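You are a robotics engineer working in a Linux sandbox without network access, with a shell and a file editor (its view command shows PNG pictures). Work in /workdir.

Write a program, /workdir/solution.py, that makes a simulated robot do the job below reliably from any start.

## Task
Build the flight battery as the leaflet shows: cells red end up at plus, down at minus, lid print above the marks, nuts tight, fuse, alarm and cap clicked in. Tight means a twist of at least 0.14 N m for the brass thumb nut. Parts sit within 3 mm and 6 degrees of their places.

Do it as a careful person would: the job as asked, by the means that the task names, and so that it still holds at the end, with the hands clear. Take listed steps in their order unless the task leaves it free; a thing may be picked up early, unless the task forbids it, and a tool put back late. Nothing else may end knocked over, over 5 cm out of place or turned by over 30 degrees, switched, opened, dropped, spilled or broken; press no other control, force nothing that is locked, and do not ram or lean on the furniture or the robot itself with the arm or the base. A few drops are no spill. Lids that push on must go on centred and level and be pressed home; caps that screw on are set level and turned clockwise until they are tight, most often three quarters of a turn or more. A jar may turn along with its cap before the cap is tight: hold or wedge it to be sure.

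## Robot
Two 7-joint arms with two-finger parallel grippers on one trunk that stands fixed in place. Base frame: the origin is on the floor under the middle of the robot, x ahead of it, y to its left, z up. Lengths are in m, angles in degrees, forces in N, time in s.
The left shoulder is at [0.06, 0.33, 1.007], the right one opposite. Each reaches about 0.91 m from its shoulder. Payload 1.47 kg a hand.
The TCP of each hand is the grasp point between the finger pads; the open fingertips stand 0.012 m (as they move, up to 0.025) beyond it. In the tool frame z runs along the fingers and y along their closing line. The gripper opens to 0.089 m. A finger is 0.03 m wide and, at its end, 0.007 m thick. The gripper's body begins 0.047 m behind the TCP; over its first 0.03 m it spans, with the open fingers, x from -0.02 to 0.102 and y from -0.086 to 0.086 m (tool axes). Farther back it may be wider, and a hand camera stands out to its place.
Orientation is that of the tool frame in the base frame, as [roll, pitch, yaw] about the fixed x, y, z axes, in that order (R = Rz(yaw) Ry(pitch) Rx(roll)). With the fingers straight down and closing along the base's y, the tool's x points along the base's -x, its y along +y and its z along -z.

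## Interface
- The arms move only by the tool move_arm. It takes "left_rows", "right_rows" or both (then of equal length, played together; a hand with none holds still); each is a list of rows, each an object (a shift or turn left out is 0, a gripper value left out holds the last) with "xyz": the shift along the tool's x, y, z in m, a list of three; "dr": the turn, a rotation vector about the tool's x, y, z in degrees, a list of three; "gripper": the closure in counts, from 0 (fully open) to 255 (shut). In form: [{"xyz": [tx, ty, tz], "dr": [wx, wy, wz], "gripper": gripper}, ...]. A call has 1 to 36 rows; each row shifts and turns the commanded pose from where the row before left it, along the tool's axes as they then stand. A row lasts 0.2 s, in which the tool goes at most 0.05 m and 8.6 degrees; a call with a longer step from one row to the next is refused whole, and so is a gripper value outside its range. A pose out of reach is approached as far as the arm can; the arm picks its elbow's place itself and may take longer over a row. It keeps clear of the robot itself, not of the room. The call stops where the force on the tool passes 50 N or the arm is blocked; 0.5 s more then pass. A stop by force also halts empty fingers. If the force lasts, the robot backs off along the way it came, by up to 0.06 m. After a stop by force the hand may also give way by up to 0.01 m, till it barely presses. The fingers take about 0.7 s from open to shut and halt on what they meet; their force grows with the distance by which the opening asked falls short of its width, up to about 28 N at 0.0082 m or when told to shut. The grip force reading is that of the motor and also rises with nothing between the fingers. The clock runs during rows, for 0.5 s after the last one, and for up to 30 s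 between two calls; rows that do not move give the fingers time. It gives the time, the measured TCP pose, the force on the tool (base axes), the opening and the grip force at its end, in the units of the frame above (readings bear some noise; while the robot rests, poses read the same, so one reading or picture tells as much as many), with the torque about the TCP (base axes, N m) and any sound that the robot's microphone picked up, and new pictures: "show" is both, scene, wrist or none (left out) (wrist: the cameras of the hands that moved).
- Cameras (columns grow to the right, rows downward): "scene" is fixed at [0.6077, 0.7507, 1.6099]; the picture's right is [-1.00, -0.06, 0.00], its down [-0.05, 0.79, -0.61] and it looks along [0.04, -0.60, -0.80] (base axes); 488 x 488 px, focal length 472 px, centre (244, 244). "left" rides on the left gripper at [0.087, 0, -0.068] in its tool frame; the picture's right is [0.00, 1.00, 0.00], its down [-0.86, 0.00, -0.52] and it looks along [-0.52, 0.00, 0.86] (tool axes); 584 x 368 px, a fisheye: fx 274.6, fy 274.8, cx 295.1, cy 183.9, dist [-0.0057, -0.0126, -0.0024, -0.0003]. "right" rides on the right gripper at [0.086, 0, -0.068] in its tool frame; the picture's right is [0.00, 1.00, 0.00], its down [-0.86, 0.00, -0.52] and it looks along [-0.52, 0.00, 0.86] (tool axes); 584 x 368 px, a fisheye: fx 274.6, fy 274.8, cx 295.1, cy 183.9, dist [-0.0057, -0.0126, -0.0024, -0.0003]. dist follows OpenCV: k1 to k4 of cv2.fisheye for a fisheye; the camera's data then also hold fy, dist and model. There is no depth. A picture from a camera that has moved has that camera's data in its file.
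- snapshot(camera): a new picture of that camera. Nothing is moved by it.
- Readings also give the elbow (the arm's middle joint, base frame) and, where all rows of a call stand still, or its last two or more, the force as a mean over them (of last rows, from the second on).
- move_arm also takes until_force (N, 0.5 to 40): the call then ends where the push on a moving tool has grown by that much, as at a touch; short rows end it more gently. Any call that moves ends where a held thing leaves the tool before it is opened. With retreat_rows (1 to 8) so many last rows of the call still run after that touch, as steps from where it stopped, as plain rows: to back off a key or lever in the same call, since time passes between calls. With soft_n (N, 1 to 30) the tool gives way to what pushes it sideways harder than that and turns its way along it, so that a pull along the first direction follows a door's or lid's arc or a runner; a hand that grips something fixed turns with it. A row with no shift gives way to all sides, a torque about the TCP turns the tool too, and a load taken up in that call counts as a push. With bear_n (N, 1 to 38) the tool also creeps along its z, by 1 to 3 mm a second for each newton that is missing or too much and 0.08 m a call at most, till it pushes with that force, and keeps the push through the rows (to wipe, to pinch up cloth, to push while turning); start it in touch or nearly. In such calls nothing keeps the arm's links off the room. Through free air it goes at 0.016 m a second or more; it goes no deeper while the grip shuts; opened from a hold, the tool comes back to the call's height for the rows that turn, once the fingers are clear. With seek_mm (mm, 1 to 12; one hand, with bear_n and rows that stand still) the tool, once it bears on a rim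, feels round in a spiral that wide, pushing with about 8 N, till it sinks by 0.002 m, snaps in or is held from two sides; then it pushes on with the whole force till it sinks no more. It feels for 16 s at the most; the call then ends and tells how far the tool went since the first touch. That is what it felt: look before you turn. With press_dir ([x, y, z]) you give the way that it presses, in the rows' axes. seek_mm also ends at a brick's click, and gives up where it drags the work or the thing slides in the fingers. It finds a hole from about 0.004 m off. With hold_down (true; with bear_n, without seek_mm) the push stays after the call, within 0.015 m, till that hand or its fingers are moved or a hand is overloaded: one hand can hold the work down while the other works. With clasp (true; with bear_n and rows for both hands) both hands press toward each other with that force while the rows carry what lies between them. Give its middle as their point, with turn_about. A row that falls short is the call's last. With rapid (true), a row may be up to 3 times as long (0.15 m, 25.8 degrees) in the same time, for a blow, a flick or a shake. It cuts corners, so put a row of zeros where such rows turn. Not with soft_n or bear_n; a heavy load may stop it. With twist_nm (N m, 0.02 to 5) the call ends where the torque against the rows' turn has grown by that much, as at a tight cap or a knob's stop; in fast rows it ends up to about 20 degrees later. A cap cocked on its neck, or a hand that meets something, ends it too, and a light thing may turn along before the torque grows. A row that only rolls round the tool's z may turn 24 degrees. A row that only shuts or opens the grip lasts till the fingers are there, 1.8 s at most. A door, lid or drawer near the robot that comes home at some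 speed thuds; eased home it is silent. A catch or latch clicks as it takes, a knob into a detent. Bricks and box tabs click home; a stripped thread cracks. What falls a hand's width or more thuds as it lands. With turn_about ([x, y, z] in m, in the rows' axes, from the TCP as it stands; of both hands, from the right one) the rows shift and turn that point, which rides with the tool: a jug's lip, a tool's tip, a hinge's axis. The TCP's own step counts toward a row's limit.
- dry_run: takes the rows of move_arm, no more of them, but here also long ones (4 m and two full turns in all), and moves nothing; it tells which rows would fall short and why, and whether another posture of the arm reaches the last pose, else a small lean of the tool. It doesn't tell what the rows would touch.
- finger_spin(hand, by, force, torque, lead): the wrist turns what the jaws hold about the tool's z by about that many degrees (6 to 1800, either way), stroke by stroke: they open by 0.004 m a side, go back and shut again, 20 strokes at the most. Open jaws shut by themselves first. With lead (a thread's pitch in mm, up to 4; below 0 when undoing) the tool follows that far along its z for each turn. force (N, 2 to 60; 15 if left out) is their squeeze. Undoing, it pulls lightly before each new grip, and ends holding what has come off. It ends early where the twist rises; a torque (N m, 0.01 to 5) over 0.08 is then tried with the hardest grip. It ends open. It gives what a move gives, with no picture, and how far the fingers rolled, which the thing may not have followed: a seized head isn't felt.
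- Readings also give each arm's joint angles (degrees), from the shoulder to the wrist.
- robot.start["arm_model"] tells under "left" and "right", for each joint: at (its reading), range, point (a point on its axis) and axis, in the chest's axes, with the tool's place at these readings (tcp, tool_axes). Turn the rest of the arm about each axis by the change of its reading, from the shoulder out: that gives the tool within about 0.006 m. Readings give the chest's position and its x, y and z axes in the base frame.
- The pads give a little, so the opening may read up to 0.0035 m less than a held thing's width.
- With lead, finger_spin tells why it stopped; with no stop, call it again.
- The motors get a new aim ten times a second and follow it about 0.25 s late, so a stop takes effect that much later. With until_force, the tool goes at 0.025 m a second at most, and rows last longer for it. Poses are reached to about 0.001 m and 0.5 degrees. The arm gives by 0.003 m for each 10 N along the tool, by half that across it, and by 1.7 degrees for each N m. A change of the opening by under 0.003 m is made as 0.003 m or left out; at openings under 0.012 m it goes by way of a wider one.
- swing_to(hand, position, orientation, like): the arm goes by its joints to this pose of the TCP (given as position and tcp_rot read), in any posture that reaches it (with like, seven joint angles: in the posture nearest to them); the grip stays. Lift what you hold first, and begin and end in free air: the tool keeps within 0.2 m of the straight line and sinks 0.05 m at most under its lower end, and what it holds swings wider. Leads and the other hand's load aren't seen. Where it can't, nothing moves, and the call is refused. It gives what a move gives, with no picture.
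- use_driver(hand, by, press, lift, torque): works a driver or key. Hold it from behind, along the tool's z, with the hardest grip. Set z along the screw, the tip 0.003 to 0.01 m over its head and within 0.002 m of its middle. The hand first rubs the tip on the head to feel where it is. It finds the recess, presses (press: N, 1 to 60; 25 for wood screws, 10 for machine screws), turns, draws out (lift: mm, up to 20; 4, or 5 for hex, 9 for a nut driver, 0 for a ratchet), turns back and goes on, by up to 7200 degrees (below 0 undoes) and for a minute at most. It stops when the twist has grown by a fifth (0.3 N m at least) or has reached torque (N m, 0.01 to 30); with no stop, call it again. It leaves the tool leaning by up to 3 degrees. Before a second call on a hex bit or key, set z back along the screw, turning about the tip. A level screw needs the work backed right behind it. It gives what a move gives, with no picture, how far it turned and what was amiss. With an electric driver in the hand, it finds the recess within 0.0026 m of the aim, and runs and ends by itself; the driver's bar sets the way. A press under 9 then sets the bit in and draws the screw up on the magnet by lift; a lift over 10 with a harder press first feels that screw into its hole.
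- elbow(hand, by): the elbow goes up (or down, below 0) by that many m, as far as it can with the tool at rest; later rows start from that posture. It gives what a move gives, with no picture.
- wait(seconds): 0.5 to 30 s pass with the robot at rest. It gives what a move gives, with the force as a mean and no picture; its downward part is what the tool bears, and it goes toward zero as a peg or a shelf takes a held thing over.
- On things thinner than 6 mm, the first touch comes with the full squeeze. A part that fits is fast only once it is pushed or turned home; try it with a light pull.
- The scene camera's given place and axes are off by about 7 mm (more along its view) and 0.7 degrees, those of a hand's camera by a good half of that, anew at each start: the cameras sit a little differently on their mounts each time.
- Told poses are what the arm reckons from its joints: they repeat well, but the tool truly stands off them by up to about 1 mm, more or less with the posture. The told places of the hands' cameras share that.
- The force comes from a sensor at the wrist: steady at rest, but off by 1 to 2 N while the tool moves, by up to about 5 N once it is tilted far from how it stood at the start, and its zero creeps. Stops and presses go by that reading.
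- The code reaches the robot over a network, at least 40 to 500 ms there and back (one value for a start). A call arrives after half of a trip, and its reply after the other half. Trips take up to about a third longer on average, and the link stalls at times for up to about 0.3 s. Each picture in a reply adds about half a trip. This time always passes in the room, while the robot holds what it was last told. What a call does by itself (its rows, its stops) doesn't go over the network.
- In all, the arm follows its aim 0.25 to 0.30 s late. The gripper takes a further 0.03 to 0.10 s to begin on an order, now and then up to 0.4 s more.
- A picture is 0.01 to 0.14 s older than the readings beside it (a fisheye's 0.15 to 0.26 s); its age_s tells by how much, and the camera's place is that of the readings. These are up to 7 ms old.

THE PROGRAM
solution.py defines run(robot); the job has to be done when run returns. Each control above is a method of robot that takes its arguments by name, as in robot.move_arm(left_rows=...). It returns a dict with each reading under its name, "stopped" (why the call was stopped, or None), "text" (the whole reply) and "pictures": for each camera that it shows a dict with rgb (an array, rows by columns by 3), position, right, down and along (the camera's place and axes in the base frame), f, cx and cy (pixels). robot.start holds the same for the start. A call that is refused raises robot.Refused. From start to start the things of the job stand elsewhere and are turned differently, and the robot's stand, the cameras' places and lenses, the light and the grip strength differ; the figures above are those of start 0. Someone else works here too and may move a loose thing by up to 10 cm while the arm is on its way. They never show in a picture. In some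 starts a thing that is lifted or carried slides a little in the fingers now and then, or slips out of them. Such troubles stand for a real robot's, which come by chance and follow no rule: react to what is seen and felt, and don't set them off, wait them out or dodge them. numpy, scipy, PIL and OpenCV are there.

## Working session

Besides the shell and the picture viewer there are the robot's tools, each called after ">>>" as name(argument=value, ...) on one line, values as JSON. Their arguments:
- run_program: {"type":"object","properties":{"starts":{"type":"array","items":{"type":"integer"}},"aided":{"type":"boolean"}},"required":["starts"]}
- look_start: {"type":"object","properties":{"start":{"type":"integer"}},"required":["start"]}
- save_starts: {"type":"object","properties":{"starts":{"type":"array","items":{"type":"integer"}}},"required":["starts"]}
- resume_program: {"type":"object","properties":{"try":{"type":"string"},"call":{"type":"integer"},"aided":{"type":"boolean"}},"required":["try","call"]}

Start 0 reads:
time: 0.0
left_position: [0.4182, 0.198, 1.0593]
left_tcp_rot: [-180.0, 0.0, 179.9]
left_contact_force: [0.0, 0.0, 0.0]
left_wrist_torque: [0.0, 0.0, 0.0]
left_gripper_width: 0.0888
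left_grip_force: 0.1
left_joint angles: [38.3, -19.8, -15.1, 120.8, -5.2, 78.3, -155.0]
left_elbow: [0.0279, 0.3729, 1.3]
right_position: [0.4093, -0.2155, 1.0927]
right_tcp_rot: [179.9, 0.0, -179.9]
right_contact_force: [0.0, 0.0, 0.0]
right_wrist_torque: [0.0, 0.0, 0.0]
right_gripper_width: 0.0888
right_grip_force: 0.1
right_joint angles: [79.1, -33.7, -44.1, 116.3, -22.6, 89.3, -139.7]
right_elbow: [0.0709, -0.4661, 1.272]
chest position: [-0.0001, -0.0, 1.007]
chest axes: [[1.0, -0.0004, 0.0], [0.0004, 1.0, 0.0], [0.0, 0.0, 1.0]]
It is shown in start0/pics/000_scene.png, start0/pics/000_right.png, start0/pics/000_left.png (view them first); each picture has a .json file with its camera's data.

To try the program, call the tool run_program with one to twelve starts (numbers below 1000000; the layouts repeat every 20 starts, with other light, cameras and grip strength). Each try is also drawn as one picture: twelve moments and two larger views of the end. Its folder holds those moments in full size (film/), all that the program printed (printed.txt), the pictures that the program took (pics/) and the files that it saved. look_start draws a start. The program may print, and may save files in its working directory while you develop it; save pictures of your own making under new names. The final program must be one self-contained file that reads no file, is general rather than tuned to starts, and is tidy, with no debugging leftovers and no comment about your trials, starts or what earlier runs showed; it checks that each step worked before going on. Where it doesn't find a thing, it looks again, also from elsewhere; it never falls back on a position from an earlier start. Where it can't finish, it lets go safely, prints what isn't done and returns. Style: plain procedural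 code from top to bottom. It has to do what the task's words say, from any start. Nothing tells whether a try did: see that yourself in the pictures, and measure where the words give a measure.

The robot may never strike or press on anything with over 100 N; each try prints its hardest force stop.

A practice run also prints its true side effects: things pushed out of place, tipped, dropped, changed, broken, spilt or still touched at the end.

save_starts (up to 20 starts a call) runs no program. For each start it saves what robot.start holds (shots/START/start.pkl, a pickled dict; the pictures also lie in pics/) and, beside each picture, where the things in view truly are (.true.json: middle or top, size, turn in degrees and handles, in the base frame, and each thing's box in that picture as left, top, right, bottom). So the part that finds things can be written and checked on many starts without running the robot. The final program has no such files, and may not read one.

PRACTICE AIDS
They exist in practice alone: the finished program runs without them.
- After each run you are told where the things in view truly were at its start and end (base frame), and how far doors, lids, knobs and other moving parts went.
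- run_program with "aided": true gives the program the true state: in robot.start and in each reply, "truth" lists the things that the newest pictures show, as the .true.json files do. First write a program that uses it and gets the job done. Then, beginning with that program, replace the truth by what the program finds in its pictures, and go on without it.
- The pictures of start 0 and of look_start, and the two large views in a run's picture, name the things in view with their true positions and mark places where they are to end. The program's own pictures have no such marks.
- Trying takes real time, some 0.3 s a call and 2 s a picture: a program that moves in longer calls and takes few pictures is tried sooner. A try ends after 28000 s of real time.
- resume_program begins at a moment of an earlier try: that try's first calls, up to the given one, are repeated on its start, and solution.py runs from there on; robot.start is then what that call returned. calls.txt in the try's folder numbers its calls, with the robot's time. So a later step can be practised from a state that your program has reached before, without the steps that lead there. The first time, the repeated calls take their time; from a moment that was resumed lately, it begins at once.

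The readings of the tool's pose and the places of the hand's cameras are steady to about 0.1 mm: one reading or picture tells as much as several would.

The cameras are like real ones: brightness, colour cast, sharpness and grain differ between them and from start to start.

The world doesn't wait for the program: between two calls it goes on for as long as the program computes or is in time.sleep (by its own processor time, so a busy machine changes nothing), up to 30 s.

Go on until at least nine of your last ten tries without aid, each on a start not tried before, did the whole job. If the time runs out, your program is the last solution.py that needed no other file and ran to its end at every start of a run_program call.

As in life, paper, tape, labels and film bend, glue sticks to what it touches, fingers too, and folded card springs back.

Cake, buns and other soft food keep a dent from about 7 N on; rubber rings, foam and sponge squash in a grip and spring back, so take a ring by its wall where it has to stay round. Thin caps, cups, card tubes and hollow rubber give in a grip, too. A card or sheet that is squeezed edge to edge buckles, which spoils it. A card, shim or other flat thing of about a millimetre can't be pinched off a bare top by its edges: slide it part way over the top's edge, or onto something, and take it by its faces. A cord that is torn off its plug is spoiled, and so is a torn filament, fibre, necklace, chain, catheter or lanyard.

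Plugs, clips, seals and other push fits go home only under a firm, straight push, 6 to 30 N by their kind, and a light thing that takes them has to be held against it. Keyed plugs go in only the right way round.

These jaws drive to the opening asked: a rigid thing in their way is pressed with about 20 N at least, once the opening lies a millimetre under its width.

```bash
cd /workdir; ls -laR . | head -50; cat start0/pics/*.json; nproc; free -g; python3 -c "import sys,cv2,numpy,scipy;print(sys.version,cv2.__version__,numpy.__version__,scipy.__version__)"
```

```text
.:
total 16
drwxr-xr-x  4 agent agent 4096 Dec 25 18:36 .
drwxr-xr-x 22 root  root  4096 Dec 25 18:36 ..
drwxr-xr-x  2 agent agent 4096 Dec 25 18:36 pics
drwxr-xr-x  3 agent agent 4096 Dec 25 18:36 start0

./pics:
total 8
drwxr-xr-x 2 agent agent 4096 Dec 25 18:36 .
drwxr-xr-x 4 agent agent 4096 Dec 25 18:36 ..

./start0:
total 12
drwxr-xr-x 3 agent agent 4096 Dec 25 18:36 .
drwxr-xr-x 4 agent agent 4096 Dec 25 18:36 ..
drwxr-xr-x 2 agent agent 4096 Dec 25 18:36 pics

./start0/pics:
total 952
drwxr-xr-x 2 agent agent   4096 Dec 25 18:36 .
drwxr-xr-x 3 agent agent   4096 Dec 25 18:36 ..
-rw-r--r-- 1 agent agent    273 Jan  1  1970 000_left.json
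-rw-r--r-- 1 agent agent 292348 Jan  1  1970 000_left.png
-rw-r--r-- 1 agent agent    273 Jan  1  1970 000_right.json
-rw-r--r-- 1 agent agent 326639 Jan  1  1970 000_right.png
-rw-r--r-- 1 agent agent    195 Jan  1  1970 000_scene.json
-rw-r--r-- 1 agent agent 328951 Jan  1  1970 000_scene.png
{"position": [0.3316, 0.1978, 1.1265], "right": [0.003, 1.0, 0.0009], "down": [0.8556, -0.003, 0.5177], "along": [0.5177, -0.0009, -0.8556], "f": 274.6, "cx": 295.1, "cy": 183.9, "fy": 274.8, "dist": [-0.0057, -0.0126, -0.0024, -0.0003], "model": "fisheye", "age_s": 0.218}{"position": [0.323, -0.2158, 1.159], "right": [-0.0006, 1.0, 0.0032], "down": [0.8556, -0.0012, 0.5177], "along": [0.5177, 0.003, -0.8556], "f": 274.6, "cx": 295.1, "cy": 183.9, "fy": 274.8, "dist": [-0.0057, -0.0126, -0.0024, -0.0003], "model": "fisheye", "age_s": 0.211}{"position": [0.6077, 0.7507, 1.6099], "right": [-0.998, -0.0627, 0.0], "down": [-0.0499, 0.7945, -0.6053], "along": [0.038, -0.6041, -0.796], "f": 472.1, "cx": 244.0, "cy": 244.0, "age_s": 0.13}2
               total        used        free      shared  buff/cache   available
Mem:               3           0           3           0           0           3
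Swap:              0           0           0
3.13.15 (main, Aug  5 2026, 12:25:43) [GCC 15.3.0] 4.12.0 2.3.5 1.16.1
```

View /workdir/start0/pics/000_scene.png

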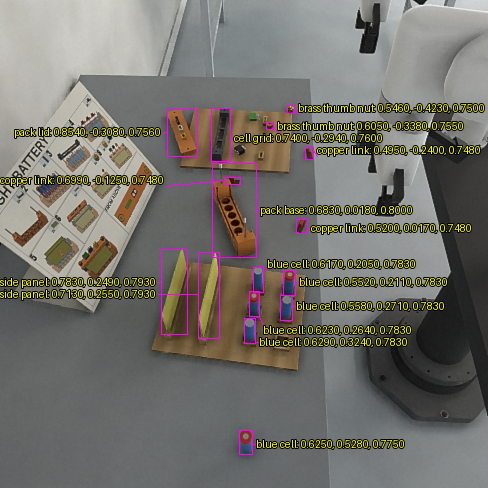

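View /workdir/start0/pics/000_left.png

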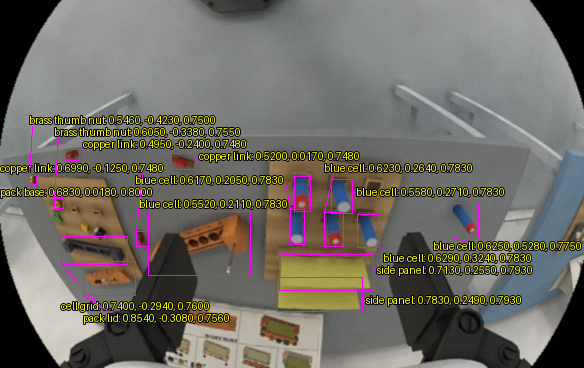

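View /workdir/start0/pics/000_right.png

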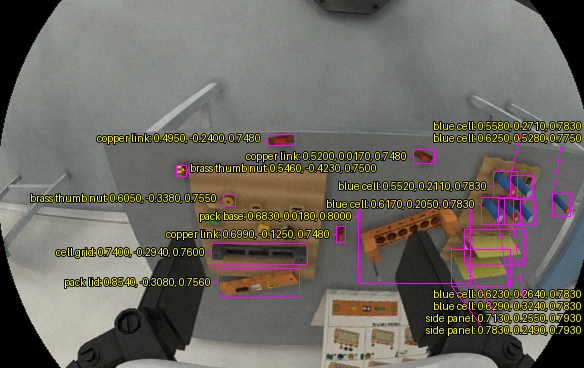

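>>> save_starts(starts=[0,1,2,3,4,5,6,7,8,9,10,11,12,13,14,15,16,17,18,19])

```text
shots/0: start.pkl, pics/000_scene.true.json, pics/000_right.true.json, pics/000_left.true.json
shots/1: start.pkl, pics/000_scene.true.json, pics/000_right.true.json, pics/000_left.true.json
shots/2: start.pkl, pics/000_scene.true.json, pics/000_right.true.json, pics/000_left.true.json
shots/3: start.pkl, pics/000_scene.true.json, pics/000_right.true.json, pics/000_left.true.json
shots/4: start.pkl, pics/000_scene.true.json, pics/000_right.true.json, pics/000_left.true.json
shots/5: start.pkl, pics/000_scene.true.json, pics/000_right.true.json, pics/000_left.true.json
shots/6: start.pkl, pics/000_scene.true.json, pics/000_right.true.json, pics/000_left.true.json
shots/7: start.pkl, pics/000_scene.true.json, pics/000_right.true.json, pics/000_left.true.json
shots/8: start.pkl, pics/000_scene.true.json, pics/000_right.true.json, pics/000_left.true.json
shots/9: start.pkl, pics/000_scene.true.json, pics/000_right.true.json, pics/000_left.true.json
shots/10: start.pkl, pics/000_scene.true.json, pics/000_right.true.json, pics/000_left.true.json
shots/11: start.pkl, pics/000_scene.true.json, pics/000_right.true.json, pics/000_left.true.json
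shots/12: start.pkl, pics/000_scene.true.json, pics/000_right.true.json, pics/000_left.true.json
shots/13: start.pkl, pics/000_scene.true.json, pics/000_right.true.json, pics/000_left.true.json
shots/14: start.pkl, pics/000_scene.true.json, pics/000_right.true.json, pics/000_left.true.json
shots/15: start.pkl, pics/000_scene.true.json, pics/000_right.true.json, pics/000_left.true.json
shots/16: start.pkl, pics/000_scene.true.json, pics/000_right.true.json, pics/000_left.true.json
shots/17: start.pkl, pics/000_scene.true.json, pics/000_right.true.json, pics/000_left.true.json
shots/18: start.pkl, pics/000_scene.true.json, pics/000_right.true.json, pics/000_left.true.json
shots/19: start.pkl, pics/000_scene.true.json, pics/000_right.true.json, pics/000_left.true.json
```

>>> look_start(start=1)

```text
time: 0.0
left_position: [0.4432, 0.676, 1.0198]
left_tcp_rot: [-180.0, 0.0, 180.0]
left_contact_force: [0.0, 0.0, 0.0]
left_wrist_torque: [0.0, 0.0, 0.0]
left_gripper_width: 0.0887
left_grip_force: 0.1
left_joint angles: [-29.2, 7.6, -13.9, 99.3, 1.9, 73.3, 136.5]
left_elbow: [0.132, 0.3851, 1.291]
right_position: [0.4198, -0.1928, 1.0668]
right_tcp_rot: [-180.0, 0.1, -179.9]
right_contact_force: [0.0, 0.0, 0.0]
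right_wrist_torque: [0.0, 0.0, 0.0]
right_gripper_width: 0.0887
right_grip_force: 0.0
right_joint angles: [81.4, -30.0, -47.0, 118.1, -21.6, 83.8, -139.1]
right_elbow: [0.0811, -0.45, 1.2789]
chest position: [-0.0, 0.0, 1.007]
chest axes: [[1.0, -0.0004, 0.0], [0.0004, 1.0, 0.0], [0.0, 0.0, 1.0]]
pictures: runs/002_start1/pics/000_scene.png, runs/002_start1/pics/000_right.png, runs/002_start1/pics/000_left.png
```

```bash
cd /workdir; cat shots/0/pics/000_scene.true.json; echo; python3 -c "
import pickle
s=pickle.load(open('shots/0/start.pkl','rb'))
for k,v in s.items():
    if k!='pictures': print(k,':',v)
for k,v in s['pictures'].items(): print(k,{a:(b if a!='rgb' else b.shape) for a,b in v.items()})
"; ls shots/0 shots/0/pics runs runs/*
```

```text
{"time_s": 0.0, "things": [{"name": "pack base", "centre": [0.683, 0.018, 0.8], "size": [0.198, 0.042, 0.12], "yaw": -68.0, "tilt": 0, "foot_top_z": [0.74, 0.86], "box": [212, 163, 256, 257]}, {"name": "blue cell", "centre": [0.625, 0.528, 0.775], "size": [0.021, 0.021, 0.07], "yaw": 42.0, "tilt": 0, "foot_top_z": [0.74, 0.81], "box": [239, 430, 252, 454]}, {"name": "blue cell", "centre": [0.558, 0.271, 0.783], "size": [0.021, 0.021, 0.07], "yaw": -96.0, "tilt": 180, "foot_top_z": [0.748, 0.818], "box": [280, 295, 292, 320]}, {"name": "blue cell", "centre": [0.623, 0.264, 0.783], "size": [0.021, 0.021, 0.07], "yaw": -96.0, "tilt": 0, "foot_top_z": [0.748, 0.818], "box": [249, 291, 259, 316]}, {"name": "blue cell", "centre": [0.629, 0.324, 0.783], "size": [0.021, 0.021, 0.07], "yaw": -96.0, "tilt": 180, "foot_top_z": [0.748, 0.818], "box": [244, 318, 255, 343]}, {"name": "blue cell", "centre": [0.552, 0.211, 0.783], "size": [0.021, 0.021, 0.07], "yaw": -96.0, "tilt": 0, "foot_top_z": [0.748, 0.818], "box": [283, 270, 295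, 295]}, {"name": "blue cell", "centre": [0.617, 0.205, 0.783], "size": [0.021, 0.021, 0.07], "yaw": -96.0, "tilt": 180, "foot_top_z": [0.748, 0.818], "box": [253, 267, 263, 292]}, {"name": "side panel", "centre": [0.713, 0.255, 0.793], "size": [0.158, 0.003, 0.089], "yaw": -96.0, "tilt": 1, "foot_top_z": [0.748, 0.837], "box": [198, 252, 219, 338]}, {"name": "side panel", "centre": [0.783, 0.249, 0.793], "size": [0.158, 0.003, 0.089], "yaw": -96.0, "tilt": 1, "foot_top_z": [0.748, 0.837], "box": [161, 249, 187, 334]}, {"name": "cell grid", "centre": [0.74, -0.294, 0.76], "size": [0.198, 0.028, 0.025], "yaw": -92.0, "tilt": 0, "foot_top_z": [0.748, 0.773], "box": [211, 108, 230, 161]}, {"name": "copper link", "centre": [0.699, -0.125, 0.748], "size": [0.042, 0.014, 0.016], "yaw": -2.0, "tilt": 0, "foot_top_z": [0.74, 0.756], "box": [224, 177, 240, 184]}, {"name": "copper link", "centre": [0.52, 0.017, 0.748], "size": [0.042, 0.014, 0.016], "yaw": 70.0, "tilt": 0, "foot_top_z": [0.74, 0.756], "box": [296, 219, 307, 233]}, {"name": "copper link", "centre": [0.495, -0.24, 0.748], "size": [0.042, 0.014, 0.016], "yaw": 99.0, "tilt": 0, "foot_top_z": [0.74, 0.756], "box": [305, 147, 313, 159]}, {"name": "pack lid", "centre": [0.854, -0.308, 0.756], "size": [0.198, 0.042, 0.02], "yaw": 111.0, "tilt": 6, "foot_top_z": [0.74, 0.772], "box": [167, 109, 197, 156]}, {"name": "brass thumb nut", "centre": [0.605, -0.338, 0.755], "size": [0.02, 0.02, 0.015], "yaw": -132.0, "tilt": 0, "foot_top_z": [0.748, 0.763], "box": [266, 122, 273, 129]}, {"name": "brass thumb nut", "centre": [0.546, -0.423, 0.75], "size": [0.02, 0.02, 0.015], "yaw": -2.0, "tilt": 90, "foot_top_z": [0.737, 0.762], "box": [287, 105, 294, 113]}]}
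stopped : None
text : time: 0.0
left_position: [0.4182, 0.198, 1.0593]
left_tcp_rot: [-180.0, 0.0, 179.9]
left_contact_force: [0.0, 0.0, 0.0]
left_wrist_torque: [0.0, 0.0, 0.0]
left_gripper_width: 0.0888
left_grip_force: 0.1
left_joint angles: [38.3, -19.8, -15.1, 120.8, -5.2, 78.3, -155.0]
left_elbow: [0.0279, 0.3729, 1.3]
right_position: [0.4093, -0.2155, 1.0927]
right_tcp_rot: [179.9, 0.0, -179.9]
right_contact_force: [0.0, 0.0, 0.0]
right_wrist_torque: [0.0, 0.0, 0.0]
right_gripper_width: 0.0888
right_grip_force: 0.1
right_joint angles: [79.1, -33.7, -44.1, 116.3, -22.6, 89.3, -139.7]
right_elbow: [0.0709, -0.4661, 1.272]
chest position: [-0.0001, -0.0, 1.007]
chest axes: [[1.0, -0.0004, 0.0], [0.0004, 1.0, 0.0], [0.0, 0.0, 1.0]]
time : 0.0
left_position : [0.4182, 0.198, 1.0593]
left_tcp_rot : [-180.0, 0.0, 179.9]
left_contact_force : [0.0, 0.0, 0.0]
left_wrist_torque : [0.0, 0.0, 0.0]
left_gripper_width : 0.0888
left_grip_force : 0.1
left_joint angles : [38.3, -19.8, -15.1, 120.8, -5.2, 78.3, -155.0]
left_elbow : [0.0279, 0.3729, 1.3]
right_position : [0.4093, -0.2155, 1.0927]
right_tcp_rot : [179.9, 0.0, -179.9]
right_contact_force : [0.0, 0.0, 0.0]
right_wrist_torque : [0.0, 0.0, 0.0]
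right_gripper_width : 0.0888
right_grip_force : 0.1
right_joint angles : [79.1, -33.7, -44.1, 116.3, -22.6, 89.3, -139.7]
right_elbow : [0.0709, -0.4661, 1.272]
chest position : [-0.0001, -0.0, 1.007]
chest axes : [[1.0, -0.0004, 0.0], [0.0004, 1.0, 0.0], [0.0, 0.0, 1.0]]
arm_model : {'left': {'at': [38.25, -19.75, -15.12, 120.84, -5.16, 78.34, -155.02], 'range': [[-175.0, 175.0], [-116.0, 118.0], [-175.0, 175.0], [-3.0, 181.0], [-175.0, 175.0], [-95.0, 178.0], [-175.0, 175.0]], 'point': [[0.06, 0.33, 0.0], [0.06, 0.33, 0.0], [-0.0178, 0.3913, 0.2758], [0.0282, 0.3725, 0.2929], [0.3492, 0.2303, 0.2992], [0.3492, 0.2303, 0.2992], [0.418, 0.1982, 0.2022]], 'axis': [[0.0, 0.0, -1.0], [0.6192, 0.7853, 0.0], [0.2654, -0.2092, -0.9412], [0.4049, 0.9101, -0.0882], [-0.8873, 0.4144, 0.2023], [0.4231, 0.9061, -0.0001], [0.0003, 0.0, 1.0]], 'slides': [False, False, False, False, False, False, False], 'tcp': [0.418, 0.1982, 0.0524], 'tool_axes': [[-1.0, 0.0009, 0.0003], [0.0009, 1.0, 0.0], [-0.0003, 0.0, -1.0]]}, 'right': {'at': [79.09, -33.65, -44.06, 116.29, -22.57, 89.26, -139.66], 'range': [[-175.0, 175.0], [-116.0, 118.0], [-175.0, 175.0], [-3.0, 181.0], [-175.0, 175.0], [-95.0, 178.0], [-175.0, 175.0]], 'point': [[0.06, -0.33, 0.0], [0.06, -0.33, 0.0], [0.0293, -0.4894, 0.2439], [0.0711, -0.4655, 0.2648], [0.3515, -0.2652, 0.3323], [0.3515, -0.2652, 0.3323], [0.4092, -0.2157, 0.2354]], 'axis': [[0.0, 0.0, 1.0], [-0.9819, 0.1893, 0.0], [-0.1049, -0.5442, 0.8324], [-0.596, 0.7045, 0.3854], [0.7603, 0.6495, -0.0116], [-0.6495, 0.7603, 0.0017], [-0.0002, 0.0021, -1.0]], 'slides': [False, False, False, False, False, False, False], 'tcp': [0.4092, -0.2153, 0.0856], 'tool_axes': [[-1.0, -0.0029, 0.0002], [-0.0029, 1.0, 0.0021], [-0.0002, 0.0021, -1.0]]}}
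scene {'position': array([0.6077, 0.7507, 1.6099]), 'right': array([-0.998 , -0.0627,  0.    ]), 'down': array([-0.0499,  0.7945, -0.6053]), 'along': array([ 0.038 , -0.6041, -0.796 ]), 'f': 472.1, 'cx': 244.0, 'cy': 244.0, 'age_s': 0.13, 'rgb': (488, 488, 3)}
right {'position': array([ 0.323 , -0.2158,  1.159 ]), 'right': array([-6.0e-04,  1.0e+00,  3.2e-03]), 'down': array([ 0.8556, -0.0012,  0.5177]), 'along': array([ 0.5177,  0.003 , -0.8556]), 'f': 274.6, 'cx': 295.1, 'cy': 183.9, 'fy': 274.8, 'dist': array([-0.0057, -0.0126, -0.0024, -0.0003]), 'model': 'fisheye', 'age_s': 0.211, 'rgb': (368, 584, 3)}
left {'position': array([0.3316, 0.1978, 1.1265]), 'right': array([3.e-03, 1.e+00, 9.e-04]), 'down': array([ 0.8556, -0.003 ,  0.5177]), 'along': array([ 0.5177, -0.0009, -0.8556]), 'f': 274.6, 'cx': 295.1, 'cy': 183.9, 'fy': 274.8, 'dist': array([-0.0057, -0.0126, -0.0024, -0.0003]), 'model': 'fisheye', 'age_s': 0.218, 'rgb': (368, 584, 3)}
runs:
002_start1

runs/002_start1:
pics

shots/0:
pics
start.pkl

shots/0/pics:
000_left.json
000_left.png
000_left.true.json
000_right.json
000_right.png
000_right.true.json
000_scene.json
000_scene.png
000_scene.true.json
```

View /workdir/runs/002_start1/pics/000_scene.png

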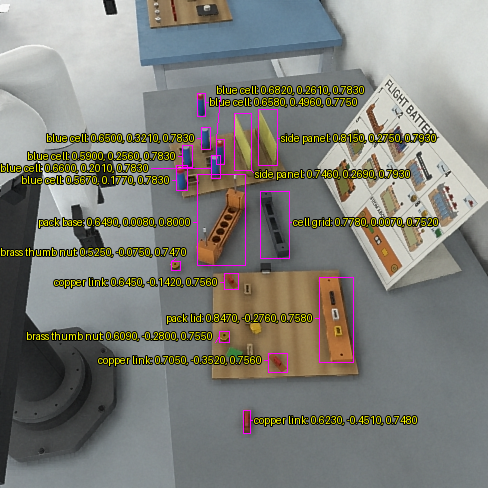

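```bash
cd /workdir; mkdir -p dev; cat > dev/sheet.py <<'E'
import pickle,json,numpy as np,cv2
for g in range(5):
    ims=[]
    for s in range(g*4,g*4+4):
        st=pickle.load(open(f'shots/{s}/start.pkl','rb'))
        im=cv2.resize(st['pictures']['scene']['rgb'][:,:,::-1],(800,800),interpolation=cv2.INTER_CUBIC)
        cv2.putText(im,str(s),(10,40),0,1.2,(0,0,255),2)
        ims.append(im)
    cv2.imwrite(f'dev/sheet{g}.png',np.vstack([np.hstack(ims[:2]),np.hstack(ims[2:])]))
for s in range(20):
    st=pickle.load(open(f'shots/{s}/start.pkl','rb'))
    print('---',s,st['pictures']['scene']['position'],st['pictures']['scene']['rgb'].shape,st['pictures']['scene']['f'],'L',st['left_position'],'R',st['right_position'],st['chest position'])
    T={}
    for c in('scene','left','right'):
        for t in json.load(open(f'shots/{s}/pics/000_{c}.true.json'))['things']:
            T[(t['name'],tuple(t['centre']))]=t
    print('; '.join(f"{t['name'].split()[-1]} {t['centre']} y{t['yaw']:.0f} t{t['tilt']}" for k,t in sorted(T.items())))
E
python3 dev/sheet.py
```

```text
--- 0 [0.6077 0.7507 1.6099] (488, 488, 3) 472.1 L [0.4182, 0.198, 1.0593] R [0.4093, -0.2155, 1.0927] [-0.0001, -0.0, 1.007]
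cell [0.552, 0.211, 0.783] y-96 t0; cell [0.558, 0.271, 0.783] y-96 t180; cell [0.617, 0.205, 0.783] y-96 t180; cell [0.623, 0.264, 0.783] y-96 t0; cell [0.625, 0.528, 0.775] y42 t0; cell [0.629, 0.324, 0.783] y-96 t180; nut [0.546, -0.423, 0.75] y-2 t90; nut [0.605, -0.338, 0.755] y-132 t0; grid [0.74, -0.294, 0.76] y-92 t0; link [0.495, -0.24, 0.748] y99 t0; link [0.52, 0.017, 0.748] y70 t0; link [0.699, -0.125, 0.748] y-2 t0; base [0.683, 0.018, 0.8] y-68 t0; lid [0.854, -0.308, 0.756] y111 t6; panel [0.713, 0.255, 0.793] y-96 t1; panel [0.783, 0.249, 0.793] y-96 t1
--- 1 [ 0.5784 -0.7156  1.6165] (488, 488, 3) 462.3 L [0.4432, 0.676, 1.0198] R [0.4198, -0.1928, 1.0668] [-0.0, 0.0, 1.007]
cell [0.567, 0.177, 0.783] y26 t0; cell [0.59, 0.256, 0.783] y-85 t180; cell [0.65, 0.321, 0.783] y-85 t180; cell [0.658, 0.496, 0.775] y-27 t0; cell [0.66, 0.201, 0.783] y-85 t180; cell [0.682, 0.261, 0.783] y-160 t0; nut [0.525, -0.075, 0.747] y103 t0; nut [0.609, -0.28, 0.755] y171 t0; grid [0.778, 0.007, 0.752] y91 t0; link [0.623, -0.451, 0.748] y79 t0; link [0.645, -0.142, 0.756] y113 t0; link [0.705, -0.352, 0.756] y118 t0; base [0.649, 0.008, 0.8] y58 t0; lid [0.847, -0.276, 0.758] y-99 t0; panel [0.746, 0.269, 0.793] y-85 t1; panel [0.815, 0.275, 0.793] y-85 t1
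--- 2 [0.2531 0.7277 1.7108] (488, 488, 3) 557.8 L [0.3371, 0.6198, 1.1022] R [0.437, -0.1539, 1.0548] [0.0, 0.0001, 1.0071]
cell [0.548, 0.229, 0.783] y-8 t0; cell [0.572, 0.285, 0.783] y-84 t180; cell [0.63, 0.352, 0.783] y-84 t180; cell [0.634, 0.525, 0.775] y-120 t0; cell [0.637, 0.292, 0.783] y-84 t0; cell [0.643, 0.233, 0.783] y-84 t180; nut [0.498, -0.256, 0.747] y-77 t0; nut [0.524, -0.132, 0.747] y-63 t0; grid [0.723, -0.384, 0.76] y103 t4; link [0.564, -0.277, 0.756] y-39 t0; link [0.592, -0.406, 0.748] y-77 t0; link [0.849, -0.281, 0.748] y53 t0; base [0.633, 0.082, 0.8] y-27 t0; lid [0.795, -0.25, 0.758] y-90 t0; panel [0.727, 0.302, 0.793] y-84 t1; panel [0.796, 0.309, 0.793] y-84 t1
--- 3 [ 0.4237 -0.9143  1.5514] (488, 488, 3) 548.5 L [0.4467, 0.672, 1.005] R [0.3457, -0.6107, 1.0235] [0.0001, 0.0002, 1.0068]
cell [0.57, 0.24, 0.783] y-90 t180; cell [0.628, 0.062, 0.775] y98 t0; cell [0.635, 0.18, 0.783] y-90 t180; cell [0.635, 0.24, 0.783] y-90 t0; cell [0.635, 0.3, 0.783] y-90 t180; cell [0.685, 0.402, 0.775] y64 t0; nut [0.53, -0.258, 0.747] y135 t0; nut [0.643, -0.436, 0.755] y90 t0; grid [0.791, -0.36, 0.76] y-85 t0; link [0.552, -0.046, 0.748] y148 t0; link [0.658, -0.137, 0.748] y1 t0; link [0.68, -0.506, 0.753] y41 t19; base [0.706, -0.051, 0.8] y3 t0; lid [0.856, -0.354, 0.758] y-85 t0; panel [0.726, 0.24, 0.793] y-90 t1; panel [0.796, 0.24, 0.793] y-90 t1
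--- 4 [0.1853 0.6515 1.7489] (488, 488, 3) 557.4 L [0.3389, 0.6173, 1.023] R [0.4547, -0.6629, 1.0814] [0.0002, -0.0001, 1.0071]
cell [0.552, 0.377, 0.783] y132 t0; cell [0.573, 0.219, 0.783] y-93 t0; cell [0.577, 0.279, 0.783] y-93 t180; cell [0.638, 0.216, 0.783] y-93 t180; cell [0.642, 0.275, 0.783] y-93 t0; cell [0.645, 0.335, 0.783] y-93 t180; nut [0.511, -0.236, 0.747] y-98 t0; nut [0.546, -0.306, 0.755] y-73 t0; grid [0.712, -0.282, 0.76] y-101 t0; link [0.539, -0.137, 0.754] y18 t17; link [0.739, -0.429, 0.748] y161 t0; link [0.844, 0.099, 0.748] y-12 t0; base [0.691, 0.022, 0.8] y-176 t0; lid [0.831, -0.242, 0.758] y-122 t0; panel [0.733, 0.27, 0.793] y-93 t1; panel [0.802, 0.266, 0.793] y-93 t1
--- 5 [ 0.2212 -1.3803  1.7088] (488, 488, 3) 670.4 L [0.4227, 0.1883, 1.0845] R [0.4398, -0.1429, 1.0627] [0.0001, 0.0002, 1.0071]
cell [0.575, 0.129, 0.775] y134 t0; cell [0.614, 0.387, 0.783] y55 t0; cell [0.629, 0.284, 0.783] y-79 t180; cell [0.682, 0.355, 0.783] y-79 t180; cell [0.693, 0.296, 0.783] y-79 t0; cell [0.704, 0.237, 0.783] y-79 t180; nut [0.528, -0.235, 0.747] y-144 t0; nut [0.596, -0.354, 0.755] y-27 t0; grid [0.77, -0.272, 0.76] y-98 t0; link [0.513, -0.081, 0.748] y110 t0; link [0.524, -0.311, 0.748] y-90 t0; link [0.628, -0.303, 0.756] y-137 t0; base [0.673, 0.017, 0.8] y-33 t0; lid [0.902, -0.258, 0.756] y171 t3; panel [0.782, 0.313, 0.793] y-79 t1; panel [0.851, 0.327, 0.793] y-79 t1
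--- 6 [ 0.3074 -0.7517  1.4244] (488, 488, 3) 451.7 L [0.4197, 0.1951, 1.0851] R [0.4233, -0.188, 1.0551] [0.0, 0.0, 1.0071]
cell [0.507, 0.314, 0.775] y-177 t0; cell [0.589, 0.264, 0.783] y-98 t0; cell [0.598, 0.324, 0.783] y-98 t180; cell [0.654, 0.255, 0.783] y-98 t180; cell [0.662, 0.314, 0.783] y-98 t0; cell [0.671, 0.373, 0.783] y-98 t180; nut [0.549, -0.308, 0.755] y-99 t0; nut [0.57, -0.379, 0.755] y-177 t0; grid [0.775, -0.14, 0.752] y-11 t0; link [0.496, -0.348, 0.748] y-115 t0; link [0.562, -0.116, 0.748] y-120 t0; link [0.665, -0.441, 0.756] y37 t0; base [0.645, 0.05, 0.8] y69 t0; lid [0.897, -0.334, 0.755] y170 t3; panel [0.752, 0.301, 0.793] y-98 t1; panel [0.821, 0.291, 0.793] y-98 t1
--- 7 [0.4839 0.8993 1.5896] (488, 488, 3) 599.1 L [0.3388, 0.6172, 1.0428] R [0.4274, -0.177, 1.065] [0.0, -0.0001, 1.0071]
cell [0.567, 0.409, 0.75] y-94 t90; cell [0.581, 0.172, 0.775] y56 t0; cell [0.634, 0.339, 0.783] y-96 t180; cell [0.692, 0.272, 0.783] y-96 t180; cell [0.699, 0.332, 0.783] y-96 t0; cell [0.705, 0.392, 0.783] y-96 t180; nut [0.51, -0.253, 0.747] y177 t0; nut [0.567, -0.313, 0.75] y-70 t57; grid [0.753, -0.211, 0.76] y-78 t0; link [0.547, -0.098, 0.745] y32 t105; link [0.573, -0.367, 0.753] y-119 t16; link [0.595, -0.031, 0.748] y-4 t0; base [0.623, 0.088, 0.8] y177 t0; lid [0.817, -0.198, 0.758] y-78 t0; panel [0.789, 0.323, 0.793] y-96 t1; panel [0.859, 0.316, 0.793] y-96 t1
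--- 8 [0.4998 0.6039 1.6374] (488, 488, 3) 513.2 L [0.3669, 0.2819, 1.0776] R [0.4395, -0.1459, 1.0563] [-0.0001, -0.0, 1.007]
cell [0.609, 0.282, 0.783] y-180 t0; cell [0.621, 0.37, 0.783] y-85 t180; cell [0.635, 0.456, 0.783] y42 t0; cell [0.68, 0.436, 0.783] y-85 t180; cell [0.686, 0.376, 0.783] y-85 t0; cell [0.691, 0.317, 0.783] y-85 t180; nut [0.56, -0.265, 0.755] y-137 t0; nut [0.605, -0.074, 0.755] y85 t0; grid [0.746, -0.227, 0.76] y-91 t0; link [0.592, -0.4, 0.748] y-10 t0; link [0.722, -0.075, 0.756] y-111 t0; link [0.727, 0.157, 0.748] y126 t0; base [0.652, 0.135, 0.8] y-92 t0; lid [0.902, -0.223, 0.755] y-164 t3; panel [0.776, 0.385, 0.793] y-85 t1; panel [0.846, 0.392, 0.793] y-85 t1
--- 9 [0.3253 0.6991 1.7638] (488, 488, 3) 639.7 L [0.3292, 0.6273, 1.088] R [0.4437, -0.1323, 1.0607] [0.0, 0.0, 1.0071]
cell [0.619, 0.284, 0.783] y-79 t180; cell [0.63, 0.225, 0.783] y-79 t0; cell [0.667, 0.501, 0.775] y-67 t0; cell [0.672, 0.355, 0.783] y-79 t180; cell [0.683, 0.296, 0.783] y-79 t0; cell [0.694, 0.237, 0.783] y-79 t180; nut [0.504, -0.362, 0.755] y119 t0; nut [0.524, -0.052, 0.747] y-52 t0; grid [0.695, -0.291, 0.76] y-91 t0; link [0.527, 0.074, 0.748] y-36 t0; link [0.622, -0.434, 0.745] y2 t105; link [0.766, -0.071, 0.748] y-9 t0; base [0.689, 0.041, 0.8] y-136 t0; lid [0.76, -0.292, 0.758] y-91 t0; panel [0.773, 0.313, 0.793] y-79 t1; panel [0.842, 0.326, 0.793] y-79 t1
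--- 10 [ 0.3608 -0.7045  1.6563] (488, 488, 3) 439.9 L [0.4667, 0.6481, 1.0495] R [0.3928, -0.2444, 1.0959] [-0.0001, -0.0001, 1.0071]
cell [0.524, 0.228, 0.775] y-39 t0; cell [0.606, 0.15, 0.783] y46 t0; cell [0.62, 0.212, 0.783] y-74 t180; cell [0.666, 0.288, 0.783] y-74 t180; cell [0.682, 0.231, 0.783] y-74 t0; cell [0.699, 0.173, 0.783] y-74 t180; nut [0.548, -0.252, 0.755] y150 t0; nut [0.575, -0.351, 0.755] y-3 t0; grid [0.719, -0.256, 0.76] y-86 t0; link [0.591, -0.502, 0.748] y160 t0; link [0.846, -0.024, 0.748] y134 t0; link [0.889, -0.252, 0.748] y37 t0; base [0.681, -0.031, 0.8] y-176 t0; lid [0.771, -0.248, 0.758] y-86 t0; panel [0.77, 0.256, 0.793] y-74 t1; panel [0.837, 0.275, 0.793] y-74 t1
--- 11 [0.3828 0.5069 1.668 ] (488, 488, 3) 586.4 L [0.3747, 0.1128, 1.0995] R [0.3989, -0.2338, 1.0893] [0.0002, -0.0001, 1.0069]
cell [0.511, 0.325, 0.775] y117 t0; cell [0.555, 0.173, 0.783] y-88 t180; cell [0.557, 0.113, 0.783] y-88 t0; cell [0.618, 0.235, 0.783] y-88 t180; cell [0.62, 0.175, 0.783] y-88 t0; cell [0.622, 0.115, 0.783] y-88 t180; nut [0.512, -0.394, 0.747] y-45 t0; nut [0.608, -0.323, 0.755] y-87 t0; grid [0.77, -0.286, 0.76] y-89 t0; link [0.507, -0.236, 0.748] y106 t0; link [0.53, 0.017, 0.748] y30 t0; link [0.536, -0.11, 0.748] y5 t0; base [0.684, -0.04, 0.8] y12 t0; lid [0.895, -0.337, 0.75] y90 t0; panel [0.711, 0.178, 0.793] y-88 t1; panel [0.781, 0.18, 0.793] y-88 t1
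--- 12 [ 0.3006 -0.4691  1.548 ] (488, 488, 3) 481.3 L [0.552, 0.3123, 1.0294] R [0.3807, -0.09, 1.0716] [-0.0001, -0.0, 1.0071]
cell [0.567, 0.331, 0.783] y-106 t0; cell [0.583, 0.388, 0.783] y-106 t180; cell [0.605, 0.482, 0.783] y-74 t0; cell [0.63, 0.313, 0.783] y-106 t180; cell [0.646, 0.371, 0.783] y-106 t0; cell [0.662, 0.429, 0.783] y-106 t180; nut [0.507, -0.034, 0.747] y122 t0; nut [0.606, -0.169, 0.755] y-83 t0; grid [0.746, -0.127, 0.76] y-86 t0; link [0.542, -0.259, 0.753] y27 t13; link [0.553, -0.027, 0.756] y-82 t0; link [0.877, -0.107, 0.748] y-80 t0; base [0.715, 0.141, 0.8] y-4 t0; lid [0.811, -0.123, 0.758] y-86 t0; panel [0.733, 0.346, 0.793] y-106 t1; panel [0.801, 0.328, 0.793] y-106 t1
--- 13 [ 0.5496 -0.8482  1.4747] (488, 488, 3) 457.7 L [0.3383, 0.6186, 1.0403] R [0.3671, -0.1373, 1.0946] [-0.0002, -0.0, 1.007]
cell [0.526, 0.289, 0.775] y-31 t0; cell [0.544, 0.368, 0.775] y131 t0; cell [0.626, 0.348, 0.783] y-87 t180; cell [0.687, 0.411, 0.783] y-87 t180; cell [0.694, 0.291, 0.783] y-87 t180; cell [0.73, 0.344, 0.783] y132 t0; nut [0.524, -0.305, 0.747] y-71 t0; nut [0.61, -0.161, 0.755] y-180 t0; grid [0.516, -0.154, 0.752] y93 t0; link [0.532, 0.059, 0.748] y-86 t0; link [0.557, -0.441, 0.748] y-32 t0; link [0.728, -0.12, 0.756] y-119 t0; base [0.696, 0.075, 0.8] y108 t0; lid [0.829, -0.247, 0.758] y-97 t0; panel [0.781, 0.356, 0.793] y-87 t1; panel [0.851, 0.36, 0.793] y-87 t1
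--- 14 [ 0.4391 -1.135   1.6191] (488, 488, 3) 670.4 L [0.4343, 0.1606, 1.0733] R [0.4369, -0.1534, 1.064] [-0.0, -0.0001, 1.007]
cell [0.521, 0.502, 0.775] y35 t0; cell [0.607, 0.347, 0.783] y-102 t0; cell [0.62, 0.406, 0.783] y-102 t180; cell [0.671, 0.333, 0.783] y-102 t180; cell [0.684, 0.392, 0.783] y-102 t0; cell [0.696, 0.451, 0.783] y-102 t180; nut [0.518, -0.344, 0.747] y145 t0; nut [0.519, -0.209, 0.747] y121 t0; grid [0.697, 0.025, 0.752] y61 t0; link [0.593, -0.36, 0.756] y-128 t0; link [0.607, -0.437, 0.748] y-118 t0; link [0.729, -0.378, 0.756] y-165 t0; base [0.587, 0.012, 0.8] y-89 t0; lid [0.845, -0.284, 0.758] y-70 t8; panel [0.772, 0.373, 0.793] y-102 t1; panel [0.841, 0.358, 0.793] y-102 t1
--- 15 [ 0.521  -0.8226  1.4925] (488, 488, 3) 463.0 L [0.4501, 0.2049, 1.0138] R [0.4183, -0.1976, 1.0431] [-0.0, 0.0, 1.0068]
cell [0.515, 0.333, 0.75] y-72 t90; cell [0.619, 0.255, 0.783] y-75 t180; cell [0.634, 0.197, 0.783] y-75 t0; cell [0.666, 0.33, 0.783] y-75 t180; cell [0.697, 0.213, 0.783] y-75 t180; cell [0.705, 0.289, 0.783] y99 t0; nut [0.56, -0.39, 0.755] y180 t0; nut [0.592, -0.112, 0.747] y57 t0; grid [0.703, -0.429, 0.76] y-88 t0; link [0.525, -0.294, 0.754] y17 t16; link [0.708, -0.182, 0.748] y91 t0; link [0.733, -0.111, 0.748] y-103 t0; base [0.653, -0.015, 0.8] y170 t0; lid [0.795, -0.35, 0.758] y-90 t0; panel [0.769, 0.295, 0.793] y-75 t1; panel [0.837, 0.312, 0.793] y-75 t1
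--- 16 [ 0.3273 -0.8872  1.3136] (488, 488, 3) 542.3 L [0.4475, 0.1176, 1.0415] R [0.4095, -0.216, 1.0221] [0.0, -0.0, 1.0069]
cell [0.533, 0.379, 0.775] y-165 t0; cell [0.558, 0.18, 0.783] y-36 t0; cell [0.592, 0.233, 0.783] y-91 t180; cell [0.656, 0.172, 0.783] y-91 t180; cell [0.658, 0.292, 0.783] y-91 t180; cell [0.718, 0.249, 0.783] y-71 t0; nut [0.511, -0.377, 0.747] y-15 t0; nut [0.576, -0.285, 0.755] y178 t0; grid [0.75, -0.213, 0.76] y-100 t0; link [0.536, -0.224, 0.753] y36 t13; link [0.591, -0.422, 0.756] y22 t0; link [0.878, -0.31, 0.748] y117 t0; base [0.653, -0.07, 0.8] y-75 t0; lid [0.81, -0.333, 0.758] y-92 t0; panel [0.748, 0.23, 0.793] y-91 t1; panel [0.818, 0.229, 0.793] y-91 t1
--- 17 [ 0.3891 -0.5343  1.6393] (488, 488, 3) 488.7 L [0.4128, 0.2094, 1.0332] R [0.4266, -0.1798, 1.0084] [0.0001, -0.0001, 1.0069]
cell [0.594, 0.203, 0.783] y-98 t0; cell [0.597, 0.431, 0.775] y123 t0; cell [0.602, 0.262, 0.783] y-98 t180; cell [0.658, 0.194, 0.783] y-98 t180; cell [0.675, 0.313, 0.783] y-98 t180; cell [0.728, 0.271, 0.783] y85 t0; nut [0.578, -0.303, 0.755] y-120 t0; nut [0.585, -0.377, 0.755] y-52 t0; grid [0.802, -0.115, 0.757] y-134 t4; link [0.503, -0.192, 0.748] y58 t0; link [0.504, -0.327, 0.748] y148 t0; link [0.53, 0.075, 0.748] y-73 t0; base [0.656, -0.021, 0.8] y-89 t0; lid [0.885, -0.296, 0.756] y-8 t3; panel [0.756, 0.241, 0.793] y-98 t1; panel [0.826, 0.232, 0.793] y-98 t1
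--- 18 [ 0.5855 -0.7948  1.4628] (488, 488, 3) 452.8 L [0.4323, 0.2449, 1.0903] R [0.4575, -0.0706, 1.0033] [-0.0001, -0.0, 1.0071]
cell [0.549, 0.195, 0.775] y-142 t0; cell [0.595, 0.479, 0.783] y-165 t0; cell [0.596, 0.376, 0.783] y-90 t180; cell [0.661, 0.316, 0.783] y-90 t180; cell [0.661, 0.376, 0.783] y-90 t0; cell [0.661, 0.436, 0.783] y-90 t180; nut [0.498, -0.215, 0.747] y-90 t0; nut [0.596, -0.116, 0.747] y71 t180; grid [0.76, -0.399, 0.76] y101 t4; link [0.601, 0.023, 0.748] y41 t0; link [0.618, -0.088, 0.748] y45 t0; link [0.783, 0.019, 0.748] y-2 t0; base [0.7, 0.149, 0.8] y-19 t0; lid [0.829, -0.265, 0.758] y-87 t0; panel [0.752, 0.377, 0.793] y-90 t1; panel [0.822, 0.377, 0.793] y-90 t1
--- 19 [0.3887 0.6835 1.5624] (488, 488, 3) 524.6 L [0.3844, 0.0762, 1.0886] R [0.5318, -0.2765, 1.0019] [0.0, -0.0002, 1.0069]
cell [0.523, 0.119, 0.775] y21 t0; cell [0.611, 0.276, 0.783] y-97 t180; cell [0.619, 0.443, 0.75] y177 t90; cell [0.668, 0.208, 0.783] y-97 t180; cell [0.683, 0.327, 0.783] y-97 t180; cell [0.71, 0.282, 0.783] y-90 t0; nut [0.55, -0.191, 0.747] y-42 t0; nut [0.578, -0.405, 0.755] y-123 t0; grid [0.717, -0.541, 0.759] y77 t4; link [0.505, -0.342, 0.748] y-51 t0; link [0.584, -0.466, 0.756] y151 t0; link [0.815, 0.062, 0.748] y135 t0; base [0.679, -0.069, 0.8] y149 t0; lid [0.857, -0.358, 0.758] y5 t0; panel [0.766, 0.256, 0.793] y-97 t1; panel [0.835, 0.248, 0.793] y-97 t1
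```

View /workdir/dev/sheet0.png

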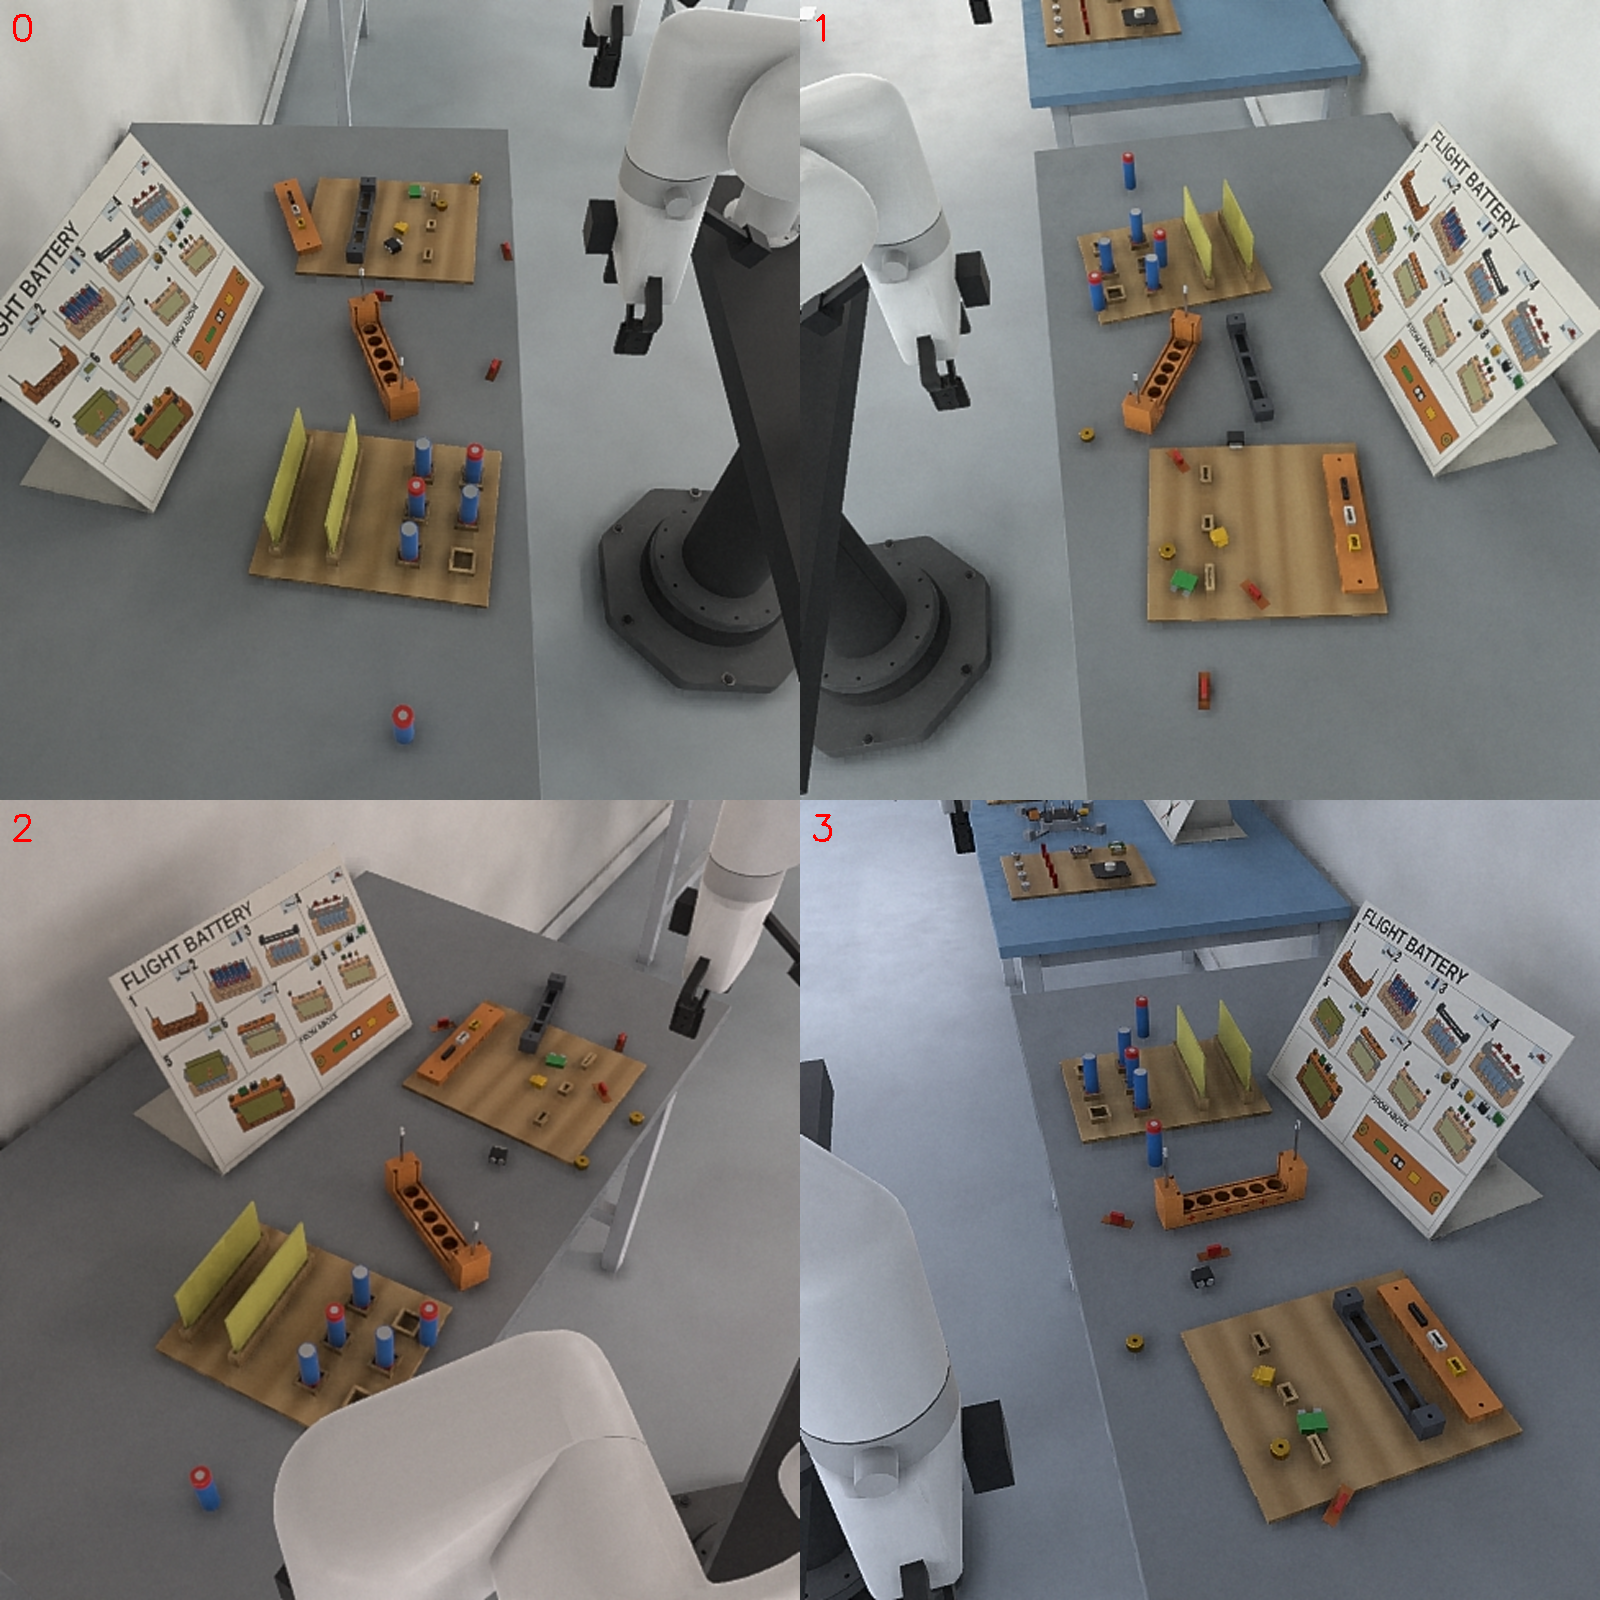

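```bash
cd /workdir; cat > solution.py <<'E'
import numpy as np, os, pickle, time
from scipy.spatial.transform import Rotation as Rot
S={}
def upd(r):
    S.update(r); return r
def pose(h):
    return np.array(S[h+'_position']), Rot.from_euler('xyz',S[h+'_tcp_rot'],degrees=True).as_matrix()
def down(yaw,tilt=0):
    return Rot.from_euler('z',yaw,degrees=True).as_matrix()@np.diag([-1,1,-1.])@Rot.from_euler('y',tilt,degrees=True).as_matrix()
def goto(robot,h,p,R,**kw):
    p0,R0=pose(h); p=np.array(p,float)
    rv=Rot.from_matrix(R0.T@R).as_rotvec()
    n=int(max(1,np.ceil(np.linalg.norm(p-p0)/0.045),np.ceil(np.degrees(np.linalg.norm(rv))/8)))
    rows=[];Rc=R0
    for i in range(n):
        rows.append({'xyz':(Rc.T@(p-p0)/n).tolist(),'dr':np.degrees(rv/n).tolist()})
        Rc=Rc@Rot.from_rotvec(rv/n).as_matrix()
    for i in range(0,n,36):
        r=upd(robot.move_arm(**{h+'_rows':rows[i:i+36]},**kw))
    print(h,np.round(p,4),S[h+'_position'],S[h+'_tcp_rot'],r['stopped'],S['time'],S[h+'_joint angles'])
    return r
def run(robot):
    upd(robot.start)
    print(os.getcwd(),os.listdir('.'),os.path.exists('/workdir/dev'),os.cpu_count())
    print([a for a in dir(robot) if not a.startswith('_')])
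    goto(robot,'right',[0.45,-0.4,1.09],down(0))
    goto(robot,'left',[0.75,0.0,1.05],down(0,-20))
    r=robot.snapshot(camera='left'); print(r['text'], r.keys())
    goto(robot,'left',[0.86,0.0,0.98],down(0,-25))
    r=robot.snapshot(camera='left')
    goto(robot,'left',[0.88,0.1,0.97],down(0,-25))
    r=robot.snapshot(camera='left')
    r=goto(robot,'left',[0.86,-0.1,0.97],down(0,-25))
    print(r['text'])
    r=robot.snapshot(camera='left')
    r=robot.snapshot(camera='scene')
E
```

```text
(no output)
```

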